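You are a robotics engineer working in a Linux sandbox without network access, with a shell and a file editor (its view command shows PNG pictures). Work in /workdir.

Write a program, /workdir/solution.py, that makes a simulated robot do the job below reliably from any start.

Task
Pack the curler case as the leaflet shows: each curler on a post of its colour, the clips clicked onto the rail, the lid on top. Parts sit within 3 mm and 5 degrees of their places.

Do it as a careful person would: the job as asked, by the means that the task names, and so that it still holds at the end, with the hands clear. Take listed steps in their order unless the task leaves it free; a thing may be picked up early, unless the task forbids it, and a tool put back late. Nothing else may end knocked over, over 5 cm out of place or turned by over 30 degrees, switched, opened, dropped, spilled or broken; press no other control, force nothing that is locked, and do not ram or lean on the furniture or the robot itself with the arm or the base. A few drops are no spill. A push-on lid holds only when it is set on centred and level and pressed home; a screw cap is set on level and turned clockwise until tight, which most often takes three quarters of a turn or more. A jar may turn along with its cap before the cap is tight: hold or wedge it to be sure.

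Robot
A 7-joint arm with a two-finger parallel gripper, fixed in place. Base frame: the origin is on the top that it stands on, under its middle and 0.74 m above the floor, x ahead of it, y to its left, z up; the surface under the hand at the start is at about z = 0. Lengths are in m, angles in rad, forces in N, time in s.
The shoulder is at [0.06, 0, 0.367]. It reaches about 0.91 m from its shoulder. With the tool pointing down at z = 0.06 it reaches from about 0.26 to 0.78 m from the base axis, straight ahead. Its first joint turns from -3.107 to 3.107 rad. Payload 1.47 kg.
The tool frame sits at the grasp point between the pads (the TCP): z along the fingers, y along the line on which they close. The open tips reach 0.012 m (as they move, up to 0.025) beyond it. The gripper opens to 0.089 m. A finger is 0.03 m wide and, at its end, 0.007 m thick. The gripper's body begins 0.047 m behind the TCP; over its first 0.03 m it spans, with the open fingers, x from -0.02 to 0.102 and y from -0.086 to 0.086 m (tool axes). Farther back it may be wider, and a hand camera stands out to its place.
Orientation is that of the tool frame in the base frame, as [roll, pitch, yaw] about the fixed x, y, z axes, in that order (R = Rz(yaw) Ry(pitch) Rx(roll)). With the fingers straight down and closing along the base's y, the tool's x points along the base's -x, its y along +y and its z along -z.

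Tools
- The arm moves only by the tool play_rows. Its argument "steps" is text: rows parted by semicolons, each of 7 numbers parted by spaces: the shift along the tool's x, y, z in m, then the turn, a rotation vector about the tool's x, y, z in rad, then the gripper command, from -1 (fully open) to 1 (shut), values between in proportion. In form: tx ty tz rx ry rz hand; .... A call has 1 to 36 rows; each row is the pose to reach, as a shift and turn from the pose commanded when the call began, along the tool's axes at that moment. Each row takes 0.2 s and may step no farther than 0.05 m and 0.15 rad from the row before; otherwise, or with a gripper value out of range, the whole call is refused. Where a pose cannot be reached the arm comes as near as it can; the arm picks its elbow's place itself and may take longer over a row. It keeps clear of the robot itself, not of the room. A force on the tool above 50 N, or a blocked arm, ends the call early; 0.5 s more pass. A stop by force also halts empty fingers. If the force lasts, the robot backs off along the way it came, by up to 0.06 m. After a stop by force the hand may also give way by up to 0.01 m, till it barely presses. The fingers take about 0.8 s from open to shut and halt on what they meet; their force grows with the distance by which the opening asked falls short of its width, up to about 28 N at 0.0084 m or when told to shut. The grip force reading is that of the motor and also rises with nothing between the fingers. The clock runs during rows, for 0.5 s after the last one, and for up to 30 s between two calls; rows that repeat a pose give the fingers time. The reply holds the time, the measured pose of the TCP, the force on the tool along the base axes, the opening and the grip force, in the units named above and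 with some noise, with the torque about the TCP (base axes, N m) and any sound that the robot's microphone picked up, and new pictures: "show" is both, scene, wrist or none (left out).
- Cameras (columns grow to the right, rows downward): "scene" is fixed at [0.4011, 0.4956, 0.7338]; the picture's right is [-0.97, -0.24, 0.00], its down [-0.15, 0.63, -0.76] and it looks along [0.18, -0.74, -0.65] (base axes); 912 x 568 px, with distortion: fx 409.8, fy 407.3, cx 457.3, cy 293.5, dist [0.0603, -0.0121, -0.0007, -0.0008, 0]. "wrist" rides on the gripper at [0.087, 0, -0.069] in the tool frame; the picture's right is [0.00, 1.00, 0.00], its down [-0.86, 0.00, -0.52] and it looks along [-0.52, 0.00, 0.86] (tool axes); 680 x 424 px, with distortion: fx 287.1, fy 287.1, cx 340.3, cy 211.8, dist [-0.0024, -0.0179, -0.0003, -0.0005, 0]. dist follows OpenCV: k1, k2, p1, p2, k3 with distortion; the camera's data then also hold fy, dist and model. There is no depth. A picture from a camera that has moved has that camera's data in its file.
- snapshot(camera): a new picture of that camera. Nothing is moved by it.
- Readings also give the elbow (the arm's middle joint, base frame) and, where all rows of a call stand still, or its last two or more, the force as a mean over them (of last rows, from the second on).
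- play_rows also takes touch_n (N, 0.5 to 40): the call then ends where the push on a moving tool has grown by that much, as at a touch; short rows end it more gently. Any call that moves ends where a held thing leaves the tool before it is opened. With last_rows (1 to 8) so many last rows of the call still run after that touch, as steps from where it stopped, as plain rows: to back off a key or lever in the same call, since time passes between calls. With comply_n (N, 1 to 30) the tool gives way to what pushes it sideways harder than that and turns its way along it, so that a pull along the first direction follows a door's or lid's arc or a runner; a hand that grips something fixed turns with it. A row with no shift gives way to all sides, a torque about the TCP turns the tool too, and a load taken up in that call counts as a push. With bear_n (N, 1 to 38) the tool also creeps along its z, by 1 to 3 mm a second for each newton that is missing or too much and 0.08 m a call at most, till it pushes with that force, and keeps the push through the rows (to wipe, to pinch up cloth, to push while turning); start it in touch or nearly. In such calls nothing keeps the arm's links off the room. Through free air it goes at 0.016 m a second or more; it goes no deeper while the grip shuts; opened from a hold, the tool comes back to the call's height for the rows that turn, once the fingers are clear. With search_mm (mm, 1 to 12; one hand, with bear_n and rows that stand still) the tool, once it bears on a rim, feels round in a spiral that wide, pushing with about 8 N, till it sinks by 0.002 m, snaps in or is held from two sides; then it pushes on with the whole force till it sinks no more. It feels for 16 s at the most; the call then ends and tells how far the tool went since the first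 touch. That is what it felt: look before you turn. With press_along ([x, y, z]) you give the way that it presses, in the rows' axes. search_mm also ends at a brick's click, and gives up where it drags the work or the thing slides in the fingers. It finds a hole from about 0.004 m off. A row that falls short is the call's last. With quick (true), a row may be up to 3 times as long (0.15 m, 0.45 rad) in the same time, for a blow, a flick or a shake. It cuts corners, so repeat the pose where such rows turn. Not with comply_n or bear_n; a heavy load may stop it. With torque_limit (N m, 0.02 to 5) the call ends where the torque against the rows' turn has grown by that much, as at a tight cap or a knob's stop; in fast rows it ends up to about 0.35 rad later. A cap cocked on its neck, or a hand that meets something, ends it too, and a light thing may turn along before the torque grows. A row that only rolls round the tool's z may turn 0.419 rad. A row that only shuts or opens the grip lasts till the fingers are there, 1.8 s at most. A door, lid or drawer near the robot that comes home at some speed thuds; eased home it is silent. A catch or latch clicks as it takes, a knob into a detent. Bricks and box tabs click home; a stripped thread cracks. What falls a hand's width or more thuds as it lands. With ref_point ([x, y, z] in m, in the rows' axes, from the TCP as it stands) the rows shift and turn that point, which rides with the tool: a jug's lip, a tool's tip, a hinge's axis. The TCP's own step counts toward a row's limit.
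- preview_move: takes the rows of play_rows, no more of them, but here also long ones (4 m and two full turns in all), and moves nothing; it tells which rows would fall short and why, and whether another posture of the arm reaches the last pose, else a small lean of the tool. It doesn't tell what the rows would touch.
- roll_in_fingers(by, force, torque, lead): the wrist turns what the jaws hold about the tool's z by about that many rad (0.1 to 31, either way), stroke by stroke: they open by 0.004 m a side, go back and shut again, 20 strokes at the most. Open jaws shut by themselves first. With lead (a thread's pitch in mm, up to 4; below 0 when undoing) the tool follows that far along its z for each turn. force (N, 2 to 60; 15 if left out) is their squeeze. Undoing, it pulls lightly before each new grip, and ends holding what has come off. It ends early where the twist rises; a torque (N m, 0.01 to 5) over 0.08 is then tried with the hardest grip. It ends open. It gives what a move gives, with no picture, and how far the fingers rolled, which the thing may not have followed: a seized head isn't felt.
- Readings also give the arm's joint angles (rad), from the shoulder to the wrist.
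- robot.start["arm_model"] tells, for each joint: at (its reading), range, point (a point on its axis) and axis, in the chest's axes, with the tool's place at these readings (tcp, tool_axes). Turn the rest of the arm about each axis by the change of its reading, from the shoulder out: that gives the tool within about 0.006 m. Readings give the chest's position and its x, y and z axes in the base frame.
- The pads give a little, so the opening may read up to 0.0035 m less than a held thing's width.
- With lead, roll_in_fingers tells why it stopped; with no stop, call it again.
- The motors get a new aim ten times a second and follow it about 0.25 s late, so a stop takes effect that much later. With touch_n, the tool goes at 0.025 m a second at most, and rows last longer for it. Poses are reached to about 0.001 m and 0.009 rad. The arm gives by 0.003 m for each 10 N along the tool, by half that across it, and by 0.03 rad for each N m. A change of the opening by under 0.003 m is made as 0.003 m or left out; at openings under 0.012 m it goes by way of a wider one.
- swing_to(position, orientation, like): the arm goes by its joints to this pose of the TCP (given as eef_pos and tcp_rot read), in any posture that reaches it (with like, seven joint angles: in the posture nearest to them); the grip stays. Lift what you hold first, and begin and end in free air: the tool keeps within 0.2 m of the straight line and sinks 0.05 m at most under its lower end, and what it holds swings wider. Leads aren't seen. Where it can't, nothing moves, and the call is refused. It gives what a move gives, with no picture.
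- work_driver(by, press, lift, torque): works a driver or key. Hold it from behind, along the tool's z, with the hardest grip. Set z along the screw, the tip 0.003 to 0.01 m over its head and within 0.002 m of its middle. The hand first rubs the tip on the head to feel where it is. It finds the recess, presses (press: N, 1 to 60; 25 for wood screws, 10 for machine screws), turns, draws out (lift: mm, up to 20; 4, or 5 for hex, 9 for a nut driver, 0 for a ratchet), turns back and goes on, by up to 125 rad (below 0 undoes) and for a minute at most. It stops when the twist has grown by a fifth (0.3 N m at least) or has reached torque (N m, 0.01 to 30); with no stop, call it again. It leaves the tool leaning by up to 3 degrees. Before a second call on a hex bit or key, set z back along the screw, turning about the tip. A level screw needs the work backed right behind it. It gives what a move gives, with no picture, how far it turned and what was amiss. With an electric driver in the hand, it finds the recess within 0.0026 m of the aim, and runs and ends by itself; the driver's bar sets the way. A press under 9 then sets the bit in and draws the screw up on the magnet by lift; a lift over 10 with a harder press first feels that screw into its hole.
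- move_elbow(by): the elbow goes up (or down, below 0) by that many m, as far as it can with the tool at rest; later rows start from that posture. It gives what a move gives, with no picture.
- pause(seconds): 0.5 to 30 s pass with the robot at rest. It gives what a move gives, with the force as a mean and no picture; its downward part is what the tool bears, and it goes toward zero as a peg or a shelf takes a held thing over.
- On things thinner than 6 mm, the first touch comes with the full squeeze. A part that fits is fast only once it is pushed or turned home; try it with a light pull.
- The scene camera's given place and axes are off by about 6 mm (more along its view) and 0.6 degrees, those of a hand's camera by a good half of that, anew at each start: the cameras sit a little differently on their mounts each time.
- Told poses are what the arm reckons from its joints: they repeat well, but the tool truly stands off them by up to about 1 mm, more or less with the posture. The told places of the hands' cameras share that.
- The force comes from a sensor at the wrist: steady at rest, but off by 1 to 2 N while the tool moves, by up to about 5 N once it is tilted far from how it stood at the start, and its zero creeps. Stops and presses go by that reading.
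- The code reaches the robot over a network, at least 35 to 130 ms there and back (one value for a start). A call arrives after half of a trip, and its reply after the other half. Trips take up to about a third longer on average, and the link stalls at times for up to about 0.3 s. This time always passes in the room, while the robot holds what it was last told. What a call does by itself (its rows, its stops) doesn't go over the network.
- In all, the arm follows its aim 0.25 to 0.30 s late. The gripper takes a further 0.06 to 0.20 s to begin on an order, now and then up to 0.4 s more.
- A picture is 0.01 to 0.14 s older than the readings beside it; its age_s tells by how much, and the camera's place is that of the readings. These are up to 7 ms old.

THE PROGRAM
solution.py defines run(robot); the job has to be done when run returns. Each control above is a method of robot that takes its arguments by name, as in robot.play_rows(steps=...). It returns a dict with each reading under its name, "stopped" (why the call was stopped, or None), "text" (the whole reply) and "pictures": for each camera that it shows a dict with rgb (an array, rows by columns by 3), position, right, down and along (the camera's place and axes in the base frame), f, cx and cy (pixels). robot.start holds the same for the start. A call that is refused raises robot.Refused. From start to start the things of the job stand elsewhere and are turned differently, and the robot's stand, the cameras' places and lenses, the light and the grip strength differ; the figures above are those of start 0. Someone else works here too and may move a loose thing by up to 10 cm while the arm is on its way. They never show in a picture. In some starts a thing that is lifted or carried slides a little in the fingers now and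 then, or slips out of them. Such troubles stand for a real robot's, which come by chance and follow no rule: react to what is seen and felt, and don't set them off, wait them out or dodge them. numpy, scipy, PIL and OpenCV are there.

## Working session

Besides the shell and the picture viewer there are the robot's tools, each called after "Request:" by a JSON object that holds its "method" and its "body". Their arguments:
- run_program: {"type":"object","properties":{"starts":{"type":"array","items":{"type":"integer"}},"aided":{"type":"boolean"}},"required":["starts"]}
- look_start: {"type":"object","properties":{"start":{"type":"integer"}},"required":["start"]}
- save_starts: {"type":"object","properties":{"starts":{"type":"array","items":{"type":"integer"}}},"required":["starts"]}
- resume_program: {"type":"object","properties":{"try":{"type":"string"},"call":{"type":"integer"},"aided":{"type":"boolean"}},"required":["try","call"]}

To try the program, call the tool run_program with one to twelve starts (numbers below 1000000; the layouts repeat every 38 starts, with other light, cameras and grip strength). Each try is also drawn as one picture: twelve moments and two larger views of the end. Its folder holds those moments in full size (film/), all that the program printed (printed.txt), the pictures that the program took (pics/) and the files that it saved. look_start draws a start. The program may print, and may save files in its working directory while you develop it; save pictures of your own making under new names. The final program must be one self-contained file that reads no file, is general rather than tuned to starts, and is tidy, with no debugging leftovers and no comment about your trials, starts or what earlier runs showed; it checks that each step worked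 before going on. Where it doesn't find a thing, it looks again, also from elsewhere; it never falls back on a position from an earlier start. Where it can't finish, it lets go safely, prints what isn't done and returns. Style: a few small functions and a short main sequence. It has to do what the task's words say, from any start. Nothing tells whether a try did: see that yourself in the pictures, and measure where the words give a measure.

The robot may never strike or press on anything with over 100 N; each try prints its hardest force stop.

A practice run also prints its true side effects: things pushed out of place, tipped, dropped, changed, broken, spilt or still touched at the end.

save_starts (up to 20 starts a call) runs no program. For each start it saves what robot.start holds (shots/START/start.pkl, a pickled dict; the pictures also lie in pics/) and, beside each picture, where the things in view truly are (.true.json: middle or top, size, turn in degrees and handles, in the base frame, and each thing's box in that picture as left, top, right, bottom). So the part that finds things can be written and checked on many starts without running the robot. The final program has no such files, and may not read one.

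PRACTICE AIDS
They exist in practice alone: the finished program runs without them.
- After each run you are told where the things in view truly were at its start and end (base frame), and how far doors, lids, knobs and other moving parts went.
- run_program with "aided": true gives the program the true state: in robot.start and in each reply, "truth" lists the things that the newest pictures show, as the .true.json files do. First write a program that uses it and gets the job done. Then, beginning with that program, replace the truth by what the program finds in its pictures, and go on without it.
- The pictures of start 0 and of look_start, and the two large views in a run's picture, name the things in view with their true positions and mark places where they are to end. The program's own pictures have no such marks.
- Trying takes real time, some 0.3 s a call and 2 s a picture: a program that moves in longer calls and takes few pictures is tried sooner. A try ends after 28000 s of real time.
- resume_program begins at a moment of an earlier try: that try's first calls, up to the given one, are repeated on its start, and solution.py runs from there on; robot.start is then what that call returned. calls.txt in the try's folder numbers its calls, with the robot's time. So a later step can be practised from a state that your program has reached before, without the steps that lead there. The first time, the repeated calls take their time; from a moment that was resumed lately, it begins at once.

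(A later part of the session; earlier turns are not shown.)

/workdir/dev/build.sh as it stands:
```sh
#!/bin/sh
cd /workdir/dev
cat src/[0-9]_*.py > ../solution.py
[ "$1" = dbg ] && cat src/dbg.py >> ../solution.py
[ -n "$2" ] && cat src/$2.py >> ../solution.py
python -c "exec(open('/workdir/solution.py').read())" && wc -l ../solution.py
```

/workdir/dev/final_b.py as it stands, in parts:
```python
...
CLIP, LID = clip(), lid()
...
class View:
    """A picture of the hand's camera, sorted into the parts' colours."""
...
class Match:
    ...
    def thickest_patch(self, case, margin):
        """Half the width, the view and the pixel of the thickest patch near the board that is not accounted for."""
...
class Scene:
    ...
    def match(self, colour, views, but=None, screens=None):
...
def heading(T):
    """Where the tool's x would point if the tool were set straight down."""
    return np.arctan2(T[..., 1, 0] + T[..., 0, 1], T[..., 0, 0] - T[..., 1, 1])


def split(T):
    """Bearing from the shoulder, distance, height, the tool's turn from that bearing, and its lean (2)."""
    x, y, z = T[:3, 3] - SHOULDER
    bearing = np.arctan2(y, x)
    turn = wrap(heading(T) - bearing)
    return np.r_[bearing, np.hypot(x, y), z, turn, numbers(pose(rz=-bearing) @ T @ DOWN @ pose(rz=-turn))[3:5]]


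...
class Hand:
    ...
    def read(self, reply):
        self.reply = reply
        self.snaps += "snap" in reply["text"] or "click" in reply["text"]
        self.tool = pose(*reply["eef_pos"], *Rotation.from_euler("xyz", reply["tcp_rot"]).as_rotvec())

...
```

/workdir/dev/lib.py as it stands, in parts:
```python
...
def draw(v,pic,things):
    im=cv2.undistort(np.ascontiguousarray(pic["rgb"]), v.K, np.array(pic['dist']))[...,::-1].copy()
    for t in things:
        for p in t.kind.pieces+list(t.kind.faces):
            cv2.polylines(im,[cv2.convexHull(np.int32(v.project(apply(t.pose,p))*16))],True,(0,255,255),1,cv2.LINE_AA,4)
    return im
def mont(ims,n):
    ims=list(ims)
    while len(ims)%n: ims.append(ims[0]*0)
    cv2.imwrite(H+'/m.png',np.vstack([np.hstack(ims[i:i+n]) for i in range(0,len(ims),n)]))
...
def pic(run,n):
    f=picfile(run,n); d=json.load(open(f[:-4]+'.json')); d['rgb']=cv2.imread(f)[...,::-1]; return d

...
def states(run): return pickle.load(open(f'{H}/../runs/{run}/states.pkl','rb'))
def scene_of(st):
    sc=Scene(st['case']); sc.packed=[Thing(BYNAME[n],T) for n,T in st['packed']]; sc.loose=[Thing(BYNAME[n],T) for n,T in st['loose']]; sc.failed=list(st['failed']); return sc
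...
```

Request:
{"method": "run_program", "body": {"starts": [77,78,79,80], "aided": true}}

```text
start 77: the program ran to its end; ended at 978 s after 451 calls; force stops 0; side effects: none; picture: runs/024_start77/film.png
truly, at the start (base frame, m): large purple curler middle [0.339, 0.114, 0.045], turned 135.0 degrees; large purple curler middle [0.384, -0.033, 0.045], turned 135.0 degrees; large purple curler middle [0.285, -0.036, 0.045], turned 135.0 degrees; medium teal curler middle [0.435, 0.018, 0.045], turned 135.0 degrees; medium teal curler middle [0.288, 0.063, 0.045], turned 135.0 degrees; medium teal curler middle [0.333, -0.084, 0.045], turned 135.0 degrees; small orange curler middle [0.387, 0.066, 0.045], turned 135.0 degrees; small orange curler middle [0.336, 0.015, 0.045], turned 135.0 degrees; small orange curler middle [0.237, 0.012, 0.045], turned 135.0 degrees; curler case lid middle [0.614, -0.373, 0.06], turned 135.0 degrees; pink curler clip middle [0.778, -0.311, 0.031], turned 135.0 degrees; pink curler clip middle [0.737, -0.27, 0.031], turned 135.0 degrees; pink curler clip middle [0.696, -0.229, 0.031], turned 135.0 degrees; pink curler clip middle [0.655, -0.188, 0.031], turned 135.0 degrees
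truly, at the end (base frame, m): large purple curler middle [0.487, -0.251, 0.079], turned 142.0 degrees; large purple curler middle [0.452, -0.216, 0.079], turned 129.0 degrees; large purple curler middle [0.416, -0.18, 0.079], turned 114.0 degrees; medium teal curler middle [0.522, -0.217, 0.079], turned 145.0 degrees; medium teal curler middle [0.452, -0.145, 0.079], turned 170.0 degrees; medium teal curler middle [0.487, -0.181, 0.079], turned 143.0 degrees; small orange curler middle [0.555, -0.185, 0.079], turned 145.0 degrees; small orange curler middle [0.52, -0.149, 0.079], turned 153.0 degrees; small orange curler middle [0.485, -0.113, 0.079], turned -178.0 degrees; curler case lid middle [0.472, -0.17, 0.094], turned 134.0 degrees; pink curler clip middle [0.457, -0.08, 0.074], turned -47.0 degrees; pink curler clip middle [0.432, -0.104, 0.074], turned 135.0 degrees; pink curler clip middle [0.384, -0.151, 0.074], turned 134.0 degrees; pink curler clip middle [0.408, -0.127, 0.074], turned 134.0 degrees; curler case middle [0.473, -0.17, 0.051], turned 134.0 degrees; roller case work board middle [0.474, -0.17, 0.009], turned 135.0 degrees
Looking again: the purple curler is no longer where it was
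The case is packed.

start 78: the program ran to its end; ended at 1319 s after 599 calls; force stops 0; side effects: none; picture: runs/024_start78/film.png
truly, at the start (base frame, m): large purple curler middle [0.339, 0.114, 0.045], turned 135.0 degrees; large purple curler middle [0.384, -0.033, 0.045], turned 135.0 degrees; large purple curler middle [0.285, -0.036, 0.045], turned 135.0 degrees; medium teal curler middle [0.435, 0.018, 0.045], turned 135.0 degrees; medium teal curler middle [0.288, 0.063, 0.045], turned 135.0 degrees; medium teal curler middle [0.333, -0.084, 0.045], turned 135.0 degrees; small orange curler middle [0.387, 0.066, 0.045], turned 135.0 degrees; small orange curler middle [0.336, 0.015, 0.045], turned 135.0 degrees; small orange curler middle [0.237, 0.012, 0.045], turned 135.0 degrees; curler case lid middle [0.614, -0.373, 0.06], turned 135.0 degrees; pink curler clip middle [0.778, -0.311, 0.031], turned 135.0 degrees; pink curler clip middle [0.737, -0.27, 0.031], turned 135.0 degrees; pink curler clip middle [0.696, -0.229, 0.031], turned 135.0 degrees; pink curler clip middle [0.655, -0.188, 0.031], turned 135.0 degrees; roller case leaflet middle [0.253, -0.4, 0.133], turned 131.0 degrees; curler case middle [0.474, -0.17, 0.051], turned 135.0 degrees
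truly, at the end (base frame, m): large purple curler middle [0.452, -0.216, 0.079], turned 124.0 degrees; large purple curler middle [0.487, -0.251, 0.079], turned 125.0 degrees; large purple curler middle [0.416, -0.181, 0.079], turned 112.0 degrees; medium teal curler middle [0.522, -0.216, 0.079], turned 120.0 degrees; medium teal curler middle [0.452, -0.146, 0.079], turned -180.0 degrees; medium teal curler middle [0.487, -0.181, 0.079], turned 146.0 degrees; small orange curler middle [0.484, -0.113, 0.079], turned 97.0 degrees; small orange curler middle [0.555, -0.184, 0.079], turned 139.0 degrees; small orange curler middle [0.519, -0.148, 0.079], turned -155.0 degrees; curler case lid middle [0.473, -0.17, 0.094], turned 135.0 degrees; pink curler clip middle [0.455, -0.08, 0.074], turned -43.0 degrees; pink curler clip middle [0.431, -0.104, 0.074], turned 136.0 degrees; pink curler clip middle [0.383, -0.152, 0.074], turned 135.0 degrees; pink curler clip middle [0.407, -0.128, 0.074], turned 136.0 degrees; curler case middle [0.473, -0.17, 0.051], turned 135.0 degrees; roller case work board middle [0.474, -0.17, 0.009], turned 135.0 degrees
Looking again: stopped in row 10: the held thing left the tool; the commanded pose is now the measured one
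Looking again: stopped in row 7: the held thing left the tool; the commanded pose is now the measured one
Looking again: the lid does not go into its place
The case is packed.

start 79: the program ran to its end; ended at 997 s after 430 calls; force stops 0; side effects: none; picture: runs/024_start79/film.png
truly, at the start (base frame, m): large purple curler middle [0.339, 0.114, 0.045], turned 135.0 degrees; large purple curler middle [0.384, -0.033, 0.045], turned 135.0 degrees; large purple curler middle [0.285, -0.036, 0.045], turned 135.0 degrees; medium teal curler middle [0.435, 0.018, 0.045], turned 135.0 degrees; medium teal curler middle [0.288, 0.063, 0.045], turned 135.0 degrees; medium teal curler middle [0.333, -0.084, 0.045], turned 135.0 degrees; small orange curler middle [0.387, 0.066, 0.045], turned 135.0 degrees; small orange curler middle [0.336, 0.015, 0.045], turned 135.0 degrees; small orange curler middle [0.237, 0.012, 0.045], turned 135.0 degrees; curler case lid middle [0.614, -0.373, 0.06], turned 135.0 degrees; pink curler clip middle [0.778, -0.311, 0.031], turned 135.0 degrees; pink curler clip middle [0.737, -0.27, 0.031], turned 135.0 degrees; pink curler clip middle [0.696, -0.229, 0.031], turned 135.0 degrees; pink curler clip middle [0.655, -0.188, 0.031], turned 135.0 degrees
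truly, at the end (base frame, m): large purple curler middle [0.452, -0.216, 0.079], turned 122.0 degrees; large purple curler middle [0.487, -0.251, 0.079], turned 128.0 degrees; large purple curler middle [0.416, -0.18, 0.079], turned 98.0 degrees; medium teal curler middle [0.523, -0.216, 0.079], turned -166.0 degrees; medium teal curler middle [0.452, -0.145, 0.079], turned 179.0 degrees; medium teal curler middle [0.487, -0.18, 0.079], turned 146.0 degrees; small orange curler middle [0.555, -0.183, 0.079], turned 145.0 degrees; small orange curler middle [0.52, -0.148, 0.079], turned 153.0 degrees; small orange curler middle [0.485, -0.113, 0.079], turned -166.0 degrees; curler case lid middle [0.472, -0.169, 0.094], turned 135.0 degrees; pink curler clip middle [0.456, -0.079, 0.074], turned -46.0 degrees; pink curler clip middle [0.432, -0.103, 0.074], turned 134.0 degrees; pink curler clip middle [0.384, -0.152, 0.074], turned 135.0 degrees; pink curler clip middle [0.408, -0.128, 0.074], turned 134.0 degrees; curler case middle [0.473, -0.169, 0.051], turned 135.0 degrees; roller case work board middle [0.474, -0.17, 0.009], turned 135.0 degrees
The case is packed.

start 80: the program ran to its end; ended at 1158 s after 495 calls; force stops 0; side effects: none; picture: runs/024_start80/film.png
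truly, at the start (base frame, m): large purple curler middle [0.339, 0.114, 0.045], turned 135.0 degrees; large purple curler middle [0.384, -0.033, 0.045], turned 135.0 degrees; large purple curler middle [0.285, -0.036, 0.045], turned 135.0 degrees; medium teal curler middle [0.435, 0.018, 0.045], turned 135.0 degrees; medium teal curler middle [0.288, 0.063, 0.045], turned 135.0 degrees; medium teal curler middle [0.333, -0.084, 0.045], turned 135.0 degrees; small orange curler middle [0.387, 0.066, 0.045], turned 135.0 degrees; small orange curler middle [0.336, 0.015, 0.045], turned 135.0 degrees; small orange curler middle [0.237, 0.012, 0.045], turned 135.0 degrees; curler case lid middle [0.614, -0.373, 0.06], turned 135.0 degrees; pink curler clip middle [0.778, -0.311, 0.031], turned 135.0 degrees; pink curler clip middle [0.737, -0.27, 0.031], turned 135.0 degrees; pink curler clip middle [0.696, -0.229, 0.031], turned 135.0 degrees; pink curler clip middle [0.655, -0.188, 0.031], turned 135.0 degrees; roller case leaflet middle [0.281, -0.397, 0.133], turned 131.0 degrees; curler case middle [0.474, -0.17, 0.051], turned 135.0 degrees
truly, at the end (base frame, m): large purple curler middle [0.452, -0.216, 0.079], turned -143.0 degrees; large purple curler middle [0.487, -0.251, 0.079], turned 124.0 degrees; large purple curler middle [0.416, -0.181, 0.079], turned 109.0 degrees; medium teal curler middle [0.522, -0.216, 0.079], turned 113.0 degrees; medium teal curler middle [0.451, -0.146, 0.079], turned -179.0 degrees; medium teal curler middle [0.487, -0.181, 0.079], turned 154.0 degrees; small orange curler middle [0.554, -0.184, 0.079], turned 158.0 degrees; small orange curler middle [0.519, -0.149, 0.079], turned 146.0 degrees; small orange curler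 middle [0.484, -0.113, 0.079], turned -168.0 degrees; curler case lid middle [0.472, -0.17, 0.094], turned 135.0 degrees; pink curler clip middle [0.455, -0.08, 0.074], turned -47.0 degrees; pink curler clip middle [0.431, -0.104, 0.074], turned 135.0 degrees; pink curler clip middle [0.383, -0.152, 0.074], turned 135.0 degrees; pink curler clip middle [0.407, -0.128, 0.074], turned 136.0 degrees; curler case middle [0.473, -0.17, 0.051], turned 135.0 degrees; roller case work board middle [0.474, -0.17, 0.009], turned 135.0 degrees
Looking again: something pink has turned up near the clip
Looking again: the clip is no longer where it was
The case is packed.
```

```bash
cd /workdir; grep -B7 -A1 'seat Trouble' runs/024_start78/log.txt | cut -c1-260; echo; grep -B8 'recheck Trouble' runs/024_start80/log.txt | cut -c1-170; grep -A6 '^SCAN' runs/024_start80/log.txt | grep 'SCAN\|clip' | cut -c1-120 | tail -14
```

```text
  look 119
  HOLD lid    [ 472.2 -169.4  175.3] tilt 0.1 yaw -45.6  ERR [-0.8 -0.4  1.3] true tilt 0 yaw 135.0 slide [-0. -0.  0. -0. -0.  0.]
    c520 t1146 r3  [ 470.1 -167.2  229.1] F [0.1, 0.3, -2.8] gap 0.014 j [ 0.01  2.42 -0.1   0.62  0.5 ] mean force: [0.2, 0.19, -2.91]
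    c521 t1149 r5 {'touch_n': 6} [ 469.1 -166.3  161.1] F [0.1, 0.1, -3.0] gap 0.014 j [-0.    2.47 -0.14  0.41  0.54] mean force: [0.24, 0.0, -2.82]
    c522 t1153 r14 {'bear_n': 9, 'comply_n': 2} [ 470.7 -167.2  152.9] F [-0.2, 0.0, 4.7] gap 0.014 j [-0.01  2.46 -0.15  0.38  0.55] mean force: [-0.56, 0.15, 5.1]
    c523 t1170 r5 {'bear_n': 9, 'search_mm': 5} [ 469.  -166.3  151.2] F [2.6, 1.2, 4.3] gap 0.014 j [-0.09  2.53 -0.32  0.26  0.7 ] mean force: [-0.07, 1.98, 5.18] | the tool went since the first touch: [-0.0017, 0.0008, -0.0017]
    c524 t1172 r11 {'bear_n': 9, 'comply_n': 2} [ 468.7 -166.2  150.7] F [0.8, 0.6, 6.0] gap 0.014 j [-0.13  2.54 -0.42  0.23  0.79] mean force: [-0.01, 1.51, 6.61]
!! seat Trouble: the lid does not go into its place
    c525 t1174 r6 {'bear_n': 1, 'comply_n': 2} [ 467.8 -165.8  151.4] F [1.0, 2.0, -0.2] gap 0.014 j [-0.15  2.55 -0.45  0.22  0.82] mean force: [2.03, 1.67, 0.12]

MOVE 0s #9 cost 0.48 w 18 clip   [ 695.7 -228.8   30.7] tilt 0.0 yaw -46.1  ERR [-0.3  0.2 -0.3] true tilt 0 yaw 135.0 
     [ 696. -229.   63.] hd -46 p 0 r 0 -> [ 383. -153.  107.] hd -45 p 0 r 0 pack
    c292 t705 r1  [ 487.5 -107.3  155.2] F [-0.2, -1.2, 0.5] gap 0.0261 j [-0.08  2.22 -0.38  0.82 -0.88] mean force: [-0.22, -1.18, 0.58]
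    c293 t709 r18  [ 696.  -229.4  151.3] F [0.0, -1.0, 0.5] gap 0.0261 j [-0.24  1.17  0.22  1.06  0.35] mean force: [0.21, -1.06, 0.7]
  look 71
  RECHECK clip   [ 695.2 -228.8   30.7] tilt 0.0 yaw -47.5  ERR [-0.8  0.2 -0.3] true tilt 0 yaw 135.0 shift 0.5
    c295 t713 r5 {'touch_n': 6} [ 695.9 -228.8   83.9] F [-0.1, -1.3, 0.4] gap 0.0261 j [-0.22  1.17  0.24  0.95  0.37] mean force: [-0.03, -1.3, 0.38]
  look 72
!! recheck Trouble: something pink has turned up near the clip
--
MOVE 0s #9 cost 0.72 w 18 clip   [ 653.7 -188.1   30.7] tilt 0.0 yaw -46.1  ERR [-1.3 -0.1 -0.3] true tilt 0 yaw 135.0 
     [ 656. -191.   64.] hd -46 p -8 r 0 -> [ 386. -155.  108.] hd -45 p -8 r 0 pack
    c325 t768 r1  [ 695.7 -228.3  150.4] F [0.0, -0.9, 0.7] gap 0.0264 j [-0.01  1.18  0.01  1.04  1.75] mean force: [-0.03, -0.84, 0.67]
    c326 t771 r13  [ 656.  -190.3  153.5] F [0.0, -0.8, 0.7] gap 0.0264 j [ 0.24  1.33 -0.13  1.12  0.56] mean force: [-0.04, -0.81, 0.7]
  look 82
  RECHECK clip   [ 654.2 -188.1   30.7] tilt 0.0 yaw -43.5  ERR [-0.8 -0.1 -0.3] true tilt 0 yaw 135.0 shift 0.5
    c328 t775 r5 {'touch_n': 6} [ 656.7 -190.6   85.5] F [-0.1, -1.2, 0.8] gap 0.0261 j [ 0.26  1.31 -0.18  1.02  0.52] mean force: [-0.02, -1.19, 0.78]
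  look 83
!! recheck Trouble: the clip is no longer where it was
      clip   [ 777.7 -310.4   30.7] tilt 0.0 yaw 135.7  ERR [-0.3  0.6 -0.3] true tilt 0 yaw 135.0
      clip   [ 695.4 -228.3   30.7] tilt 0.0 yaw 135.9  ERR [-0.6  0.7 -0.3] true tilt 0 yaw 135.0
MOVE 0s #9 cost 0.72 w 18 clip   [ 653.7 -188.1   30.7] tilt 0.0 yaw -46.1  ERR [-1.3 -0.1 -0.3] true tilt 0 yaw 135.0 
SCAN 1s views [84, 85, 86, 87, 88, 89] missing [0, 0, 0, 0, 0] 
      clip   [ 640.3 -213.8   30.7] tilt 0.0 yaw -42.0  ERR [-0.7  1.2 -0.3] true tilt 0 yaw 138.0
      clip   [ 737.3 -268.8   30.7] tilt 0.0 yaw 134.3  ERR [ 0.3  1.2 -0.3] true tilt 0 yaw 135.0
      clip   [ 778.5 -309.5   30.7] tilt 0.0 yaw 136.0  ERR [ 0.5  1.5 -0.3] true tilt 0 yaw 135.0
      clip   [ 695.  -227.5   30.7] tilt 0.0 yaw 133.9  ERR [-1.   1.5 -0.3] true tilt 0 yaw 135.0
SCAN 1s views [84, 85, 86, 87, 88, 89, 90, 91, 92] missing [0, 0, 0, 0, 0] 
      clip   [ 736.4 -269.8   30.7] tilt 0.0 yaw 135.7  ERR [-0.6  0.2 -0.3] true tilt 0 yaw 135.0
      clip   [ 777.7 -310.4   30.7] tilt 0.0 yaw 135.7  ERR [-0.3  0.6 -0.3] true tilt 0 yaw 135.0
      clip   [ 695.4 -228.3   30.7] tilt 0.0 yaw 135.9  ERR [-0.6  0.7 -0.3] true tilt 0 yaw 135.0
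      clip   [ 640.2 -214.    30.7] tilt 0.0 yaw -42.0  ERR [-0.8  1.  -0.3] true tilt 0 yaw 138.0
MOVE 0s #9 cost 1.09 w 18 clip   [ 695.4 -228.3   30.7] tilt 0.0 yaw 135.9  ERR [-0.6  0.7 -0.3] true tilt 0 yaw 135.0 
```

```bash
cd /workdir/dev; python - <<'E'
exec(open('lib.py').read())
RUN='024_start80'; S,T=states(RUN)
st=[s for n,s in S if n=='take_step' and s['look']<72][-1]; sc=scene_of(st); p=pic(RUN,72); v=View(p,st['mount'])
m=sc.match('pink',[v]); size,_,px=m.thickest_patch(sc.case,0); print(size,px,[ (np.array(x['centre'])*1000).round().tolist() for x in T[72] if 'clip' in x['name']])
im=draw(v,p,[t for t in sc.loose if t.kind is CLIP]); o=im.copy(); o[m.votes[v]>0]=(0,255,0); cv2.circle(o,tuple(map(int,px)),14,(0,0,255),2); mont([im,o],2)
E
```

```text
7.64 [291 296] [[778.0, -311.0, 31.0], [737.0, -270.0, 31.0], [696.0, -229.0, 31.0], [655.0, -188.0, 31.0]]
```

View /workdir/dev/m.png

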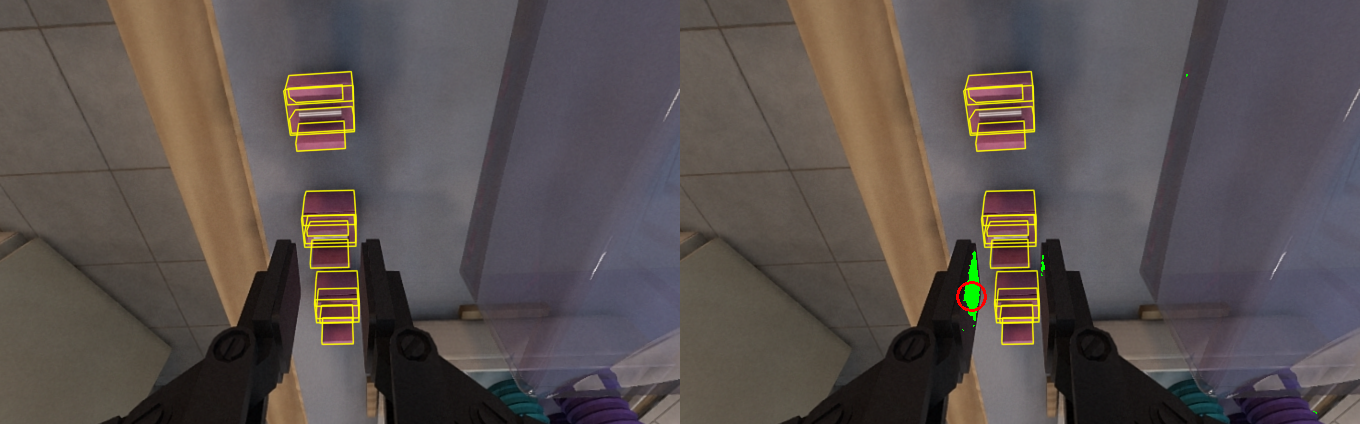

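```bash
cd /workdir; dev/build.sh; cp solution.py dev/final_c.py; diff dev/final_b.py solution.py; grep -c -i 'truth\|pickle\|open(\|debug\|practice' solution.py; awk 'length>120' solution.py | wc -l
```

```text
1156 ../solution.py
1036c1036
<     if miss()[2] >= kind.slack or norm(miss()[:2]) > 0.007:
---
>     if max(miss()[2], norm(miss()[:2])) > 0.007:        # less may be a slide in the jaws; the later checks tell
0
0
```

Request:
{"method": "run_program", "body": {"starts": [81,82,83,84,85,86,87,88,89,90], "aided": false}}

```text
start 81: the program ran to its end; ended at 716 s after 380 calls; force stops 0; side effects: none; picture: runs/025_start81/film.png
truly, at the start (base frame, m): large purple curler middle [0.339, 0.114, 0.045], turned 135.0 degrees; large purple curler middle [0.384, -0.033, 0.045], turned 135.0 degrees; large purple curler middle [0.285, -0.036, 0.045], turned 135.0 degrees; medium teal curler middle [0.435, 0.018, 0.045], turned 135.0 degrees; medium teal curler middle [0.288, 0.063, 0.045], turned 135.0 degrees; medium teal curler middle [0.333, -0.084, 0.045], turned 135.0 degrees; small orange curler middle [0.387, 0.066, 0.045], turned 135.0 degrees; small orange curler middle [0.336, 0.015, 0.045], turned 135.0 degrees; small orange curler middle [0.237, 0.012, 0.045], turned 135.0 degrees; curler case lid middle [0.614, -0.373, 0.06], turned 135.0 degrees; pink curler clip middle [0.778, -0.311, 0.031], turned 135.0 degrees; pink curler clip middle [0.737, -0.27, 0.031], turned 135.0 degrees; pink curler clip middle [0.696, -0.229, 0.031], turned 135.0 degrees; pink curler clip middle [0.655, -0.188, 0.031], turned 135.0 degrees; roller case leaflet middle [0.254, -0.378, 0.133], turned 135.0 degrees; curler case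 middle [0.474, -0.17, 0.051], turned 135.0 degrees
truly, at the end (base frame, m): large purple curler middle [0.451, -0.216, 0.079], turned 129.0 degrees; large purple curler middle [0.487, -0.251, 0.079], turned 122.0 degrees; large purple curler middle [0.416, -0.181, 0.079], turned 104.0 degrees; medium teal curler middle [0.522, -0.216, 0.079], turned 114.0 degrees; medium teal curler middle [0.452, -0.145, 0.079], turned 173.0 degrees; medium teal curler middle [0.487, -0.18, 0.079], turned 145.0 degrees; small orange curler middle [0.555, -0.183, 0.079], turned 156.0 degrees; small orange curler middle [0.52, -0.148, 0.079], turned 139.0 degrees; small orange curler middle [0.484, -0.113, 0.079], turned -169.0 degrees; curler case lid middle [0.472, -0.169, 0.094], turned 135.0 degrees; pink curler clip middle [0.456, -0.079, 0.074], turned -45.0 degrees; pink curler clip middle [0.432, -0.103, 0.074], turned 135.0 degrees; pink curler clip middle [0.407, -0.127, 0.074], turned 135.0 degrees; pink curler clip middle [0.383, -0.151, 0.074], turned 135.0 degrees; curler case middle [0.473, -0.169, 0.051], turned 135.0 degrees; roller case work board middle [0.474, -0.17, 0.009], turned 135.0 degrees
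The case is packed.

start 82: the program ran to its end; ended at 860 s after 452 calls; force stops 0; side effects: none; picture: runs/025_start82/film.png
truly, at the start (base frame, m): large purple curler middle [0.339, 0.114, 0.045], turned 135.0 degrees; large purple curler middle [0.384, -0.033, 0.045], turned 135.0 degrees; large purple curler middle [0.285, -0.036, 0.045], turned 135.0 degrees; medium teal curler middle [0.435, 0.018, 0.045], turned 135.0 degrees; medium teal curler middle [0.288, 0.063, 0.045], turned 135.0 degrees; medium teal curler middle [0.333, -0.084, 0.045], turned 135.0 degrees; small orange curler middle [0.387, 0.066, 0.045], turned 135.0 degrees; small orange curler middle [0.336, 0.015, 0.045], turned 135.0 degrees; small orange curler middle [0.237, 0.012, 0.045], turned 135.0 degrees; curler case lid middle [0.614, -0.373, 0.06], turned 135.0 degrees; pink curler clip middle [0.778, -0.311, 0.031], turned 135.0 degrees; pink curler clip middle [0.737, -0.27, 0.031], turned 135.0 degrees; pink curler clip middle [0.696, -0.229, 0.031], turned 135.0 degrees; pink curler clip middle [0.655, -0.188, 0.031], turned 135.0 degrees; roller case leaflet middle [0.221, -0.345, 0.133], turned 132.0 degrees; curler case middle [0.474, -0.17, 0.051], turned 135.0 degrees
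truly, at the end (base frame, m): large purple curler middle [0.487, -0.251, 0.079], turned 120.0 degrees; large purple curler middle [0.416, -0.181, 0.079], turned 169.0 degrees; large purple curler middle [0.451, -0.216, 0.079], turned 84.0 degrees; medium teal curler middle [0.522, -0.216, 0.079], turned 102.0 degrees; medium teal curler middle [0.451, -0.146, 0.079], turned 174.0 degrees; medium teal curler middle [0.487, -0.181, 0.079], turned 156.0 degrees; small orange curler middle [0.555, -0.184, 0.079], turned 150.0 degrees; small orange curler middle [0.519, -0.148, 0.079], turned 141.0 degrees; small orange curler middle [0.484, -0.113, 0.079], turned -173.0 degrees; curler case lid middle [0.472, -0.17, 0.094], turned 135.0 degrees; pink curler clip middle [0.456, -0.08, 0.074], turned -45.0 degrees; pink curler clip middle [0.431, -0.104, 0.074], turned 135.0 degrees; pink curler clip middle [0.407, -0.128, 0.074], turned 135.0 degrees; pink curler clip middle [0.383, -0.152, 0.074], turned 135.0 degrees; curler case middle [0.473, -0.17, 0.051], turned 135.0 degrees; roller case work board middle [0.474, -0.17, 0.009], turned 135.0 degrees
Looking again: stopped in row 6: the held thing left the tool; the commanded pose is now the measured one
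Looking again: the purple curler is no longer where it was
The case is packed.

start 83: the program ran to its end; ended at 1405 s after 688 calls; force stops 0; side effects: curler large1 on the floor; picture: runs/025_start83/film.png
truly, at the start (base frame, m): large purple curler middle [0.339, 0.114, 0.045], turned 135.0 degrees; large purple curler middle [0.384, -0.033, 0.045], turned 135.0 degrees; large purple curler middle [0.285, -0.036, 0.045], turned 135.0 degrees; medium teal curler middle [0.435, 0.018, 0.045], turned 135.0 degrees; medium teal curler middle [0.288, 0.063, 0.045], turned 135.0 degrees; medium teal curler middle [0.333, -0.084, 0.045], turned 135.0 degrees; small orange curler middle [0.387, 0.066, 0.045], turned 135.0 degrees; small orange curler middle [0.336, 0.015, 0.045], turned 135.0 degrees; small orange curler middle [0.237, 0.012, 0.045], turned 135.0 degrees; curler case lid middle [0.614, -0.373, 0.06], turned 135.0 degrees; pink curler clip middle [0.778, -0.311, 0.031], turned 135.0 degrees; pink curler clip middle [0.737, -0.27, 0.031], turned 135.0 degrees; pink curler clip middle [0.696, -0.229, 0.031], turned 135.0 degrees; pink curler clip middle [0.655, -0.188, 0.031], turned 135.0 degrees
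truly, at the end (base frame, m): large purple curler middle [0.595, 0.157, -0.722], turned 91.0 degrees; large purple curler middle [0.488, -0.251, 0.079], turned 135.0 degrees; large purple curler middle [0.452, -0.216, 0.079], turned 111.0 degrees; medium teal curler middle [0.435, 0.018, 0.045], turned 135.0 degrees; medium teal curler middle [0.288, 0.063, 0.045], turned 135.0 degrees; medium teal curler middle [0.333, -0.084, 0.045], turned 135.0 degrees; small orange curler middle [0.387, 0.066, 0.045], turned 135.0 degrees; small orange curler middle [0.336, 0.015, 0.045], turned 135.0 degrees; small orange curler middle [0.237, 0.012, 0.045], turned 135.0 degrees; curler case lid middle [0.614, -0.373, 0.06], turned 135.0 degrees; pink curler clip middle [0.778, -0.311, 0.031], turned 135.0 degrees; pink curler clip middle [0.737, -0.27, 0.031], turned 135.0 degrees; pink curler clip middle [0.696, -0.229, 0.031], turned 135.0 degrees; pink curler clip middle [0.655, -0.188, 0.031], turned 135.0 degrees; curler case middle [0.474, -0.17, 0.051], turned 135.0 degrees; roller case work board middle [0.474, -0.17, 0.009], turned 135.0 degrees
Looking again: stopped in row 5: the held thing left the tool; the commanded pose is now the measured one
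Looking again: stopped in row 6: the held thing left the tool; the commanded pose is now the measured one
Looking again: stopped in row 6: the held thing left the tool; the commanded pose is now the measured one
Looking again: no purple curler is to be seen
Looking again: no purple curler is to be seen
Looking again: no purple curler is to be seen
Looking again: no purple curler is to be seen
Looking again: no purple curler is to be seen
Looking again: no purple curler is to be seen
Looking again: no purple curler is to be seen
Looking again: no purple curler is to be seen
Looking again: no purple curler is to be seen
Not packed: purple curler, teal curler, teal curler, teal curler, orange curler, orange curler, orange curler, clip, clip, clip, clip, lid

start 84: the program ran to its end; ended at 748 s after 379 calls; force stops 0; side effects: none; picture: runs/025_start84/film.png
truly, at the start (base frame, m): large purple curler middle [0.339, 0.114, 0.045], turned 135.0 degrees; large purple curler middle [0.384, -0.033, 0.045], turned 135.0 degrees; large purple curler middle [0.285, -0.036, 0.045], turned 135.0 degrees; medium teal curler middle [0.435, 0.018, 0.045], turned 135.0 degrees; medium teal curler middle [0.288, 0.063, 0.045], turned 135.0 degrees; medium teal curler middle [0.333, -0.084, 0.045], turned 135.0 degrees; small orange curler middle [0.387, 0.066, 0.045], turned 135.0 degrees; small orange curler middle [0.336, 0.015, 0.045], turned 135.0 degrees; small orange curler middle [0.237, 0.012, 0.045], turned 135.0 degrees; curler case lid middle [0.614, -0.373, 0.06], turned 135.0 degrees; pink curler clip middle [0.778, -0.311, 0.031], turned 135.0 degrees; pink curler clip middle [0.737, -0.27, 0.031], turned 135.0 degrees; pink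 curler clip middle [0.696, -0.229, 0.031], turned 135.0 degrees; pink curler clip middle [0.655, -0.188, 0.031], turned 135.0 degrees; curler case middle [0.474, -0.17, 0.051], turned 135.0 degrees; roller case work board middle [0.474, -0.17, 0.009], turned 135.0 degrees
truly, at the end (base frame, m): large purple curler middle [0.452, -0.216, 0.079], turned 127.0 degrees; large purple curler middle [0.488, -0.251, 0.079], turned 134.0 degrees; large purple curler middle [0.417, -0.181, 0.079], turned 111.0 degrees; medium teal curler middle [0.523, -0.216, 0.079], turned 112.0 degrees; medium teal curler middle [0.452, -0.146, 0.079], turned 179.0 degrees; medium teal curler middle [0.487, -0.181, 0.079], turned 145.0 degrees; small orange curler middle [0.555, -0.183, 0.079], turned 141.0 degrees; small orange curler middle [0.52, -0.148, 0.079], turned 148.0 degrees; small orange curler middle [0.484, -0.113, 0.079], turned -171.0 degrees; curler case lid middle [0.473, -0.169, 0.094], turned 135.0 degrees; pink curler clip middle [0.456, -0.08, 0.074], turned -45.0 degrees; pink curler clip middle [0.432, -0.104, 0.074], turned 135.0 degrees; pink curler clip middle [0.408, -0.128, 0.074], turned 135.0 degrees; pink curler clip middle [0.384, -0.152, 0.074], turned 135.0 degrees; curler case middle [0.474, -0.17, 0.051], turned 135.0 degrees; roller case work board middle [0.474, -0.17, 0.009], turned 135.0 degrees
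The case is packed.

start 85: the program ran to its end; ended at 710 s after 379 calls; force stops 0; side effects: none; picture: runs/025_start85/film.png
truly, at the start (base frame, m): large purple curler middle [0.339, 0.114, 0.045], turned 135.0 degrees; large purple curler middle [0.384, -0.033, 0.045], turned 135.0 degrees; large purple curler middle [0.285, -0.036, 0.045], turned 135.0 degrees; medium teal curler middle [0.435, 0.018, 0.045], turned 135.0 degrees; medium teal curler middle [0.288, 0.063, 0.045], turned 135.0 degrees; medium teal curler middle [0.333, -0.084, 0.045], turned 135.0 degrees; small orange curler middle [0.387, 0.066, 0.045], turned 135.0 degrees; small orange curler middle [0.336, 0.015, 0.045], turned 135.0 degrees; small orange curler middle [0.237, 0.012, 0.045], turned 135.0 degrees; curler case lid middle [0.614, -0.373, 0.06], turned 135.0 degrees; pink curler clip middle [0.778, -0.311, 0.031], turned 135.0 degrees; pink curler clip middle [0.737, -0.27, 0.031], turned 135.0 degrees; pink curler clip middle [0.696, -0.229, 0.031], turned 135.0 degrees; pink curler clip middle [0.655, -0.188, 0.031], turned 135.0 degrees; roller case leaflet middle [0.306, -0.404, 0.133], turned 132.0 degrees; curler case middle [0.474, -0.17, 0.051], turned 135.0 degrees
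truly, at the end (base frame, m): large purple curler middle [0.452, -0.216, 0.079], turned 126.0 degrees; large purple curler middle [0.487, -0.251, 0.079], turned 131.0 degrees; large purple curler middle [0.417, -0.18, 0.079], turned 97.0 degrees; medium teal curler middle [0.523, -0.216, 0.079], turned 132.0 degrees; medium teal curler middle [0.452, -0.145, 0.079], turned 171.0 degrees; medium teal curler middle [0.487, -0.18, 0.079], turned 146.0 degrees; small orange curler middle [0.555, -0.183, 0.079], turned 145.0 degrees; small orange curler middle [0.52, -0.148, 0.079], turned 141.0 degrees; small orange curler middle [0.484, -0.112, 0.079], turned -176.0 degrees; curler case lid middle [0.472, -0.169, 0.094], turned 135.0 degrees; pink curler clip middle [0.456, -0.079, 0.074], turned -45.0 degrees; pink curler clip middle [0.432, -0.103, 0.074], turned 135.0 degrees; pink curler clip middle [0.408, -0.127, 0.074], turned 135.0 degrees; pink curler clip middle [0.384, -0.151, 0.074], turned 135.0 degrees; curler case middle [0.473, -0.169, 0.051], turned 135.0 degrees; roller case work board middle [0.474, -0.17, 0.009], turned 135.0 degrees
The case is packed.

start 86: the program ran to its end; ended at 721 s after 380 calls; force stops 0; side effects: none; picture: runs/025_start86/film.png
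truly, at the start (base frame, m): large purple curler middle [0.339, 0.114, 0.045], turned 135.0 degrees; large purple curler middle [0.384, -0.033, 0.045], turned 135.0 degrees; large purple curler middle [0.285, -0.036, 0.045], turned 135.0 degrees; medium teal curler middle [0.435, 0.018, 0.045], turned 135.0 degrees; medium teal curler middle [0.288, 0.063, 0.045], turned 135.0 degrees; medium teal curler middle [0.333, -0.084, 0.045], turned 135.0 degrees; small orange curler middle [0.387, 0.066, 0.045], turned 135.0 degrees; small orange curler middle [0.336, 0.015, 0.045], turned 135.0 degrees; small orange curler middle [0.237, 0.012, 0.045], turned 135.0 degrees; curler case lid middle [0.614, -0.373, 0.06], turned 135.0 degrees; pink curler clip middle [0.778, -0.311, 0.031], turned 135.0 degrees; pink curler clip middle [0.737, -0.27, 0.031], turned 135.0 degrees; pink curler clip middle [0.696, -0.229, 0.031], turned 135.0 degrees; pink curler clip middle [0.655, -0.188, 0.031], turned 135.0 degrees; curler case middle [0.474, -0.17, 0.051], turned 135.0 degrees; roller case work board middle [0.474, -0.17, 0.009], turned 135.0 degrees
truly, at the end (base frame, m): large purple curler middle [0.452, -0.215, 0.079], turned 117.0 degrees; large purple curler middle [0.488, -0.251, 0.079], turned 133.0 degrees; large purple curler middle [0.417, -0.18, 0.079], turned 104.0 degrees; medium teal curler middle [0.523, -0.216, 0.079], turned 97.0 degrees; medium teal curler middle [0.452, -0.145, 0.079], turned 172.0 degrees; medium teal curler middle [0.487, -0.18, 0.079], turned 154.0 degrees; small orange curler middle [0.555, -0.183, 0.079], turned 158.0 degrees; small orange curler middle [0.52, -0.147, 0.079], turned 140.0 degrees; small orange curler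 middle [0.484, -0.113, 0.079], turned -170.0 degrees; curler case lid middle [0.472, -0.169, 0.094], turned 135.0 degrees; pink curler clip middle [0.455, -0.079, 0.074], turned -45.0 degrees; pink curler clip middle [0.431, -0.104, 0.074], turned 135.0 degrees; pink curler clip middle [0.407, -0.128, 0.074], turned 135.0 degrees; pink curler clip middle [0.383, -0.152, 0.074], turned 135.0 degrees; curler case middle [0.473, -0.169, 0.051], turned 135.0 degrees; roller case work board middle [0.474, -0.17, 0.009], turned 135.0 degrees
The case is packed.

start 87: the program ran to its end; ended at 883 s after 445 calls; force stops 0; side effects: none; picture: runs/025_start87/film.png
truly, at the start (base frame, m): large purple curler middle [0.339, 0.114, 0.045], turned 135.0 degrees; large purple curler middle [0.384, -0.033, 0.045], turned 135.0 degrees; large purple curler middle [0.285, -0.036, 0.045], turned 135.0 degrees; medium teal curler middle [0.435, 0.018, 0.045], turned 135.0 degrees; medium teal curler middle [0.288, 0.063, 0.045], turned 135.0 degrees; medium teal curler middle [0.333, -0.084, 0.045], turned 135.0 degrees; small orange curler middle [0.387, 0.066, 0.045], turned 135.0 degrees; small orange curler middle [0.336, 0.015, 0.045], turned 135.0 degrees; small orange curler middle [0.237, 0.012, 0.045], turned 135.0 degrees; curler case lid middle [0.614, -0.373, 0.06], turned 135.0 degrees; pink curler clip middle [0.778, -0.311, 0.031], turned 135.0 degrees; pink curler clip middle [0.737, -0.27, 0.031], turned 135.0 degrees; pink curler clip middle [0.696, -0.229, 0.031], turned 135.0 degrees; pink curler clip middle [0.655, -0.188, 0.031], turned 135.0 degrees; roller case leaflet middle [0.268, -0.406, 0.133], turned 145.0 degrees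; curler case middle [0.474, -0.17, 0.051], turned 135.0 degrees
truly, at the end (base frame, m): large purple curler middle [0.452, -0.216, 0.079], turned 128.0 degrees; large purple curler middle [0.487, -0.251, 0.079], turned 138.0 degrees; large purple curler middle [0.417, -0.181, 0.079], turned 100.0 degrees; medium teal curler middle [0.522, -0.216, 0.079], turned -166.0 degrees; medium teal curler middle [0.452, -0.145, 0.079], turned -178.0 degrees; medium teal curler middle [0.487, -0.18, 0.079], turned 148.0 degrees; small orange curler middle [0.555, -0.183, 0.079], turned 155.0 degrees; small orange curler middle [0.519, -0.148, 0.079], turned 153.0 degrees; small orange curler middle [0.484, -0.112, 0.079], turned -165.0 degrees; curler case lid middle [0.472, -0.169, 0.094], turned 135.0 degrees; pink curler clip middle [0.455, -0.08, 0.074], turned 134.0 degrees; pink curler clip middle [0.431, -0.104, 0.074], turned 135.0 degrees; pink curler clip middle [0.407, -0.128, 0.074], turned 135.0 degrees; pink curler clip middle [0.383, -0.152, 0.074], turned 134.0 degrees; curler case middle [0.473, -0.169, 0.051], turned 135.0 degrees; roller case work board middle [0.474, -0.17, 0.009], turned 135.0 degrees
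Looking again: the clip is askew in the jaws
The case is packed.

start 88: the program ran to its end; ended at 731 s after 387 calls; force stops 0; side effects: none; picture: runs/025_start88/film.png
truly, at the start (base frame, m): large purple curler middle [0.339, 0.114, 0.045], turned 135.0 degrees; large purple curler middle [0.384, -0.033, 0.045], turned 135.0 degrees; large purple curler middle [0.285, -0.036, 0.045], turned 135.0 degrees; medium teal curler middle [0.435, 0.018, 0.045], turned 135.0 degrees; medium teal curler middle [0.288, 0.063, 0.045], turned 135.0 degrees; medium teal curler middle [0.333, -0.084, 0.045], turned 135.0 degrees; small orange curler middle [0.387, 0.066, 0.045], turned 135.0 degrees; small orange curler middle [0.336, 0.015, 0.045], turned 135.0 degrees; small orange curler middle [0.237, 0.012, 0.045], turned 135.0 degrees; curler case lid middle [0.614, -0.373, 0.06], turned 135.0 degrees; pink curler clip middle [0.778, -0.311, 0.031], turned 135.0 degrees; pink curler clip middle [0.737, -0.27, 0.031], turned 135.0 degrees; pink curler clip middle [0.696, -0.229, 0.031], turned 135.0 degrees; pink curler clip middle [0.655, -0.188, 0.031], turned 135.0 degrees; curler case middle [0.474, -0.17, 0.051], turned 135.0 degrees; roller case work board middle [0.474, -0.17, 0.009], turned 135.0 degrees
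truly, at the end (base frame, m): large purple curler middle [0.452, -0.216, 0.079], turned 120.0 degrees; large purple curler middle [0.487, -0.251, 0.079], turned 141.0 degrees; large purple curler middle [0.416, -0.18, 0.079], turned 98.0 degrees; medium teal curler middle [0.522, -0.216, 0.079], turned 174.0 degrees; medium teal curler middle [0.451, -0.145, 0.079], turned 177.0 degrees; medium teal curler middle [0.487, -0.18, 0.079], turned 154.0 degrees; small orange curler middle [0.555, -0.183, 0.079], turned 153.0 degrees; small orange curler middle [0.519, -0.148, 0.079], turned 150.0 degrees; small orange curler middle [0.484, -0.113, 0.079], turned -174.0 degrees; curler case lid middle [0.472, -0.169, 0.094], turned 135.0 degrees; pink curler clip middle [0.456, -0.079, 0.074], turned -45.0 degrees; pink curler clip middle [0.432, -0.103, 0.074], turned 135.0 degrees; pink curler clip middle [0.383, -0.151, 0.074], turned 135.0 degrees; pink curler clip middle [0.407, -0.127, 0.074], turned 135.0 degrees; curler case middle [0.473, -0.169, 0.051], turned 135.0 degrees; roller case work board middle [0.474, -0.17, 0.009], turned 135.0 degrees
The case is packed.

start 89: the program ran to its end; ended at 758 s after 387 calls; force stops 0; side effects: none; picture: runs/025_start89/film.png
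truly, at the start (base frame, m): large purple curler middle [0.339, 0.114, 0.045], turned 135.0 degrees; large purple curler middle [0.384, -0.033, 0.045], turned 135.0 degrees; large purple curler middle [0.285, -0.036, 0.045], turned 135.0 degrees; medium teal curler middle [0.435, 0.018, 0.045], turned 135.0 degrees; medium teal curler middle [0.288, 0.063, 0.045], turned 135.0 degrees; medium teal curler middle [0.333, -0.084, 0.045], turned 135.0 degrees; small orange curler middle [0.387, 0.066, 0.045], turned 135.0 degrees; small orange curler middle [0.336, 0.015, 0.045], turned 135.0 degrees; small orange curler middle [0.237, 0.012, 0.045], turned 135.0 degrees; curler case lid middle [0.614, -0.373, 0.06], turned 135.0 degrees; pink curler clip middle [0.778, -0.311, 0.031], turned 135.0 degrees; pink curler clip middle [0.737, -0.27, 0.031], turned 135.0 degrees; pink curler clip middle [0.696, -0.229, 0.031], turned 135.0 degrees; pink curler clip middle [0.655, -0.188, 0.031], turned 135.0 degrees; roller case leaflet middle [0.271, -0.405, 0.133], turned 143.0 degrees; curler case middle [0.474, -0.17, 0.051], turned 135.0 degrees
truly, at the end (base frame, m): large purple curler middle [0.451, -0.216, 0.079], turned 120.0 degrees; large purple curler middle [0.487, -0.251, 0.079], turned 128.0 degrees; large purple curler middle [0.416, -0.18, 0.079], turned 108.0 degrees; medium teal curler middle [0.522, -0.216, 0.079], turned 83.0 degrees; medium teal curler middle [0.452, -0.145, 0.079], turned 180.0 degrees; medium teal curler middle [0.487, -0.181, 0.079], turned 153.0 degrees; small orange curler middle [0.555, -0.184, 0.079], turned 152.0 degrees; small orange curler middle [0.52, -0.148, 0.079], turned 148.0 degrees; small orange curler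 middle [0.484, -0.113, 0.079], turned -162.0 degrees; curler case lid middle [0.472, -0.17, 0.094], turned 135.0 degrees; pink curler clip middle [0.456, -0.08, 0.074], turned -45.0 degrees; pink curler clip middle [0.432, -0.104, 0.074], turned 135.0 degrees; pink curler clip middle [0.407, -0.128, 0.074], turned 135.0 degrees; pink curler clip middle [0.383, -0.152, 0.074], turned 135.0 degrees; curler case middle [0.473, -0.17, 0.051], turned 135.0 degrees; roller case work board middle [0.474, -0.17, 0.009], turned 135.0 degrees
The case is packed.

start 90: the program ran to its end; ended at 721 s after 379 calls; force stops 0; side effects: none; picture: runs/025_start90/film.png
truly, at the start (base frame, m): large purple curler middle [0.339, 0.114, 0.045], turned 135.0 degrees; large purple curler middle [0.384, -0.033, 0.045], turned 135.0 degrees; large purple curler middle [0.285, -0.036, 0.045], turned 135.0 degrees; medium teal curler middle [0.435, 0.018, 0.045], turned 135.0 degrees; medium teal curler middle [0.288, 0.063, 0.045], turned 135.0 degrees; medium teal curler middle [0.333, -0.084, 0.045], turned 135.0 degrees; small orange curler middle [0.387, 0.066, 0.045], turned 135.0 degrees; small orange curler middle [0.336, 0.015, 0.045], turned 135.0 degrees; small orange curler middle [0.237, 0.012, 0.045], turned 135.0 degrees; curler case lid middle [0.614, -0.373, 0.06], turned 135.0 degrees; pink curler clip middle [0.778, -0.311, 0.031], turned 135.0 degrees; pink curler clip middle [0.737, -0.27, 0.031], turned 135.0 degrees; pink curler clip middle [0.696, -0.229, 0.031], turned 135.0 degrees; pink curler clip middle [0.655, -0.188, 0.031], turned 135.0 degrees; roller case leaflet middle [0.315, -0.453, 0.133], turned 130.0 degrees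; curler case middle [0.474, -0.17, 0.051], turned 135.0 degrees
truly, at the end (base frame, m): large purple curler middle [0.452, -0.216, 0.079], turned -153.0 degrees; large purple curler middle [0.487, -0.251, 0.079], turned 132.0 degrees; large purple curler middle [0.416, -0.181, 0.079], turned 111.0 degrees; medium teal curler middle [0.522, -0.216, 0.079], turned 145.0 degrees; medium teal curler middle [0.452, -0.145, 0.079], turned 170.0 degrees; medium teal curler middle [0.487, -0.18, 0.079], turned 150.0 degrees; small orange curler middle [0.555, -0.183, 0.079], turned 158.0 degrees; small orange curler middle [0.519, -0.148, 0.079], turned 142.0 degrees; small orange curler middle [0.484, -0.113, 0.079], turned -174.0 degrees; curler case lid middle [0.472, -0.169, 0.094], turned 135.0 degrees; pink curler clip middle [0.455, -0.08, 0.074], turned -45.0 degrees; pink curler clip middle [0.431, -0.104, 0.074], turned 135.0 degrees; pink curler clip middle [0.407, -0.128, 0.074], turned 135.0 degrees; pink curler clip middle [0.383, -0.152, 0.074], turned 135.0 degrees; curler case middle [0.473, -0.169, 0.051], turned 135.0 degrees; roller case work board middle [0.474, -0.17, 0.009], turned 135.0 degrees
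The case is packed.
```

```bash
cd /workdir; cd dev; cat > t_tr.py <<'E'
exec(open('lib.py').read())
RUN=sys.argv[1]; a,b=map(int,sys.argv[2:4])
cam=np.eye(4); cam[:3,:3]=np.array([[0,1,0],[-.857,0,-.515],[-.515,0,.857]]).T; cam[:3,3]=.087,0,-.069
L=[l.split() for l in open(f'../runs/{RUN}/calls.txt')]; calls=[l for l in L if 'snapshot' in l]
for n in range(a,b+1):
    d=pic(RUN,n); T=np.eye(4); T[:3]=np.c_[d['right'],d['down'],d['along'],d['position']]; T=T@inv(cam)
    if T[2,3]<.24: print(n,'call',calls[n-1][0],calls[n-1][1],(T[:3,3]*1000).round(),'hd %.0f p %.0f r %.0f'%tuple(np.degrees([heading(T),np.arcsin(T[2,0]),np.arcsin(T[2,1])])))
E
python t_tr.py 025_start83 33 100
```

```text
33 call 92 170.6 [333. -84. 167.] hd -17 p -0 r 0
34 call 94 174.9 [334. -84. 167.] hd -118 p -0 r 0
35 call 97 202.6 [388. -34. 154.] hd -0 p -6 r 0
36 call 99 205.4 [387. -33. 115.] hd -0 p -6 r -0
43 call 122 257.7 [385. -34. 167.] hd 94 p -0 r 0
44 call 124 262.0 [384. -34. 168.] hd -6 p 0 r -0
45 call 128 269.3 [384. -32. 168.] hd -106 p -0 r 0
46 call 132 274.9 [240.  62. 153.] hd -96 p 24 r 0
47 call 136 283.4 [259.  15. 160.] hd 4 p -12 r -0
48 call 140 292.0 [247. -35. 153.] hd 105 p 24 r -0
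49 call 146 306.7 [385. -33. 152.] hd -84 p -0 r -0
50 call 148 309.5 [385. -33. 114.] hd -84 p -0 r -0
51 call 154 321.8 [ 489. -252.  189.] hd -90 p -0 r 0
52 call 161 336.7 [ 487. -251.  152.] hd -90 p -0 r -0
53 call 164 341.9 [341. 113. 153.] hd 2 p -6 r 0
54 call 166 344.8 [342. 114. 114.] hd 2 p -6 r -0
61 call 192 400.4 [339. 115. 168.] hd 123 p -0 r -0
62 call 194 404.7 [338. 116. 167.] hd 23 p -0 r -0
63 call 198 411.9 [338. 116. 167.] hd -78 p -0 r 0
64 call 201 419.1 [341. 117. 154.] hd 45 p -6 r 0
65 call 203 421.9 [341. 117. 115.] hd 45 p -6 r 0
80 call 256 534.9 [291. -37. 155.] hd -35 p -12 r 0
81 call 258 537.7 [291. -37. 117.] hd -35 p -12 r 0
82 call 264 550.1 [ 455. -222.  189.] hd -60 p -12 r -0
83 call 271 564.6 [ 456. -221.  155.] hd -60 p -12 r -1
```

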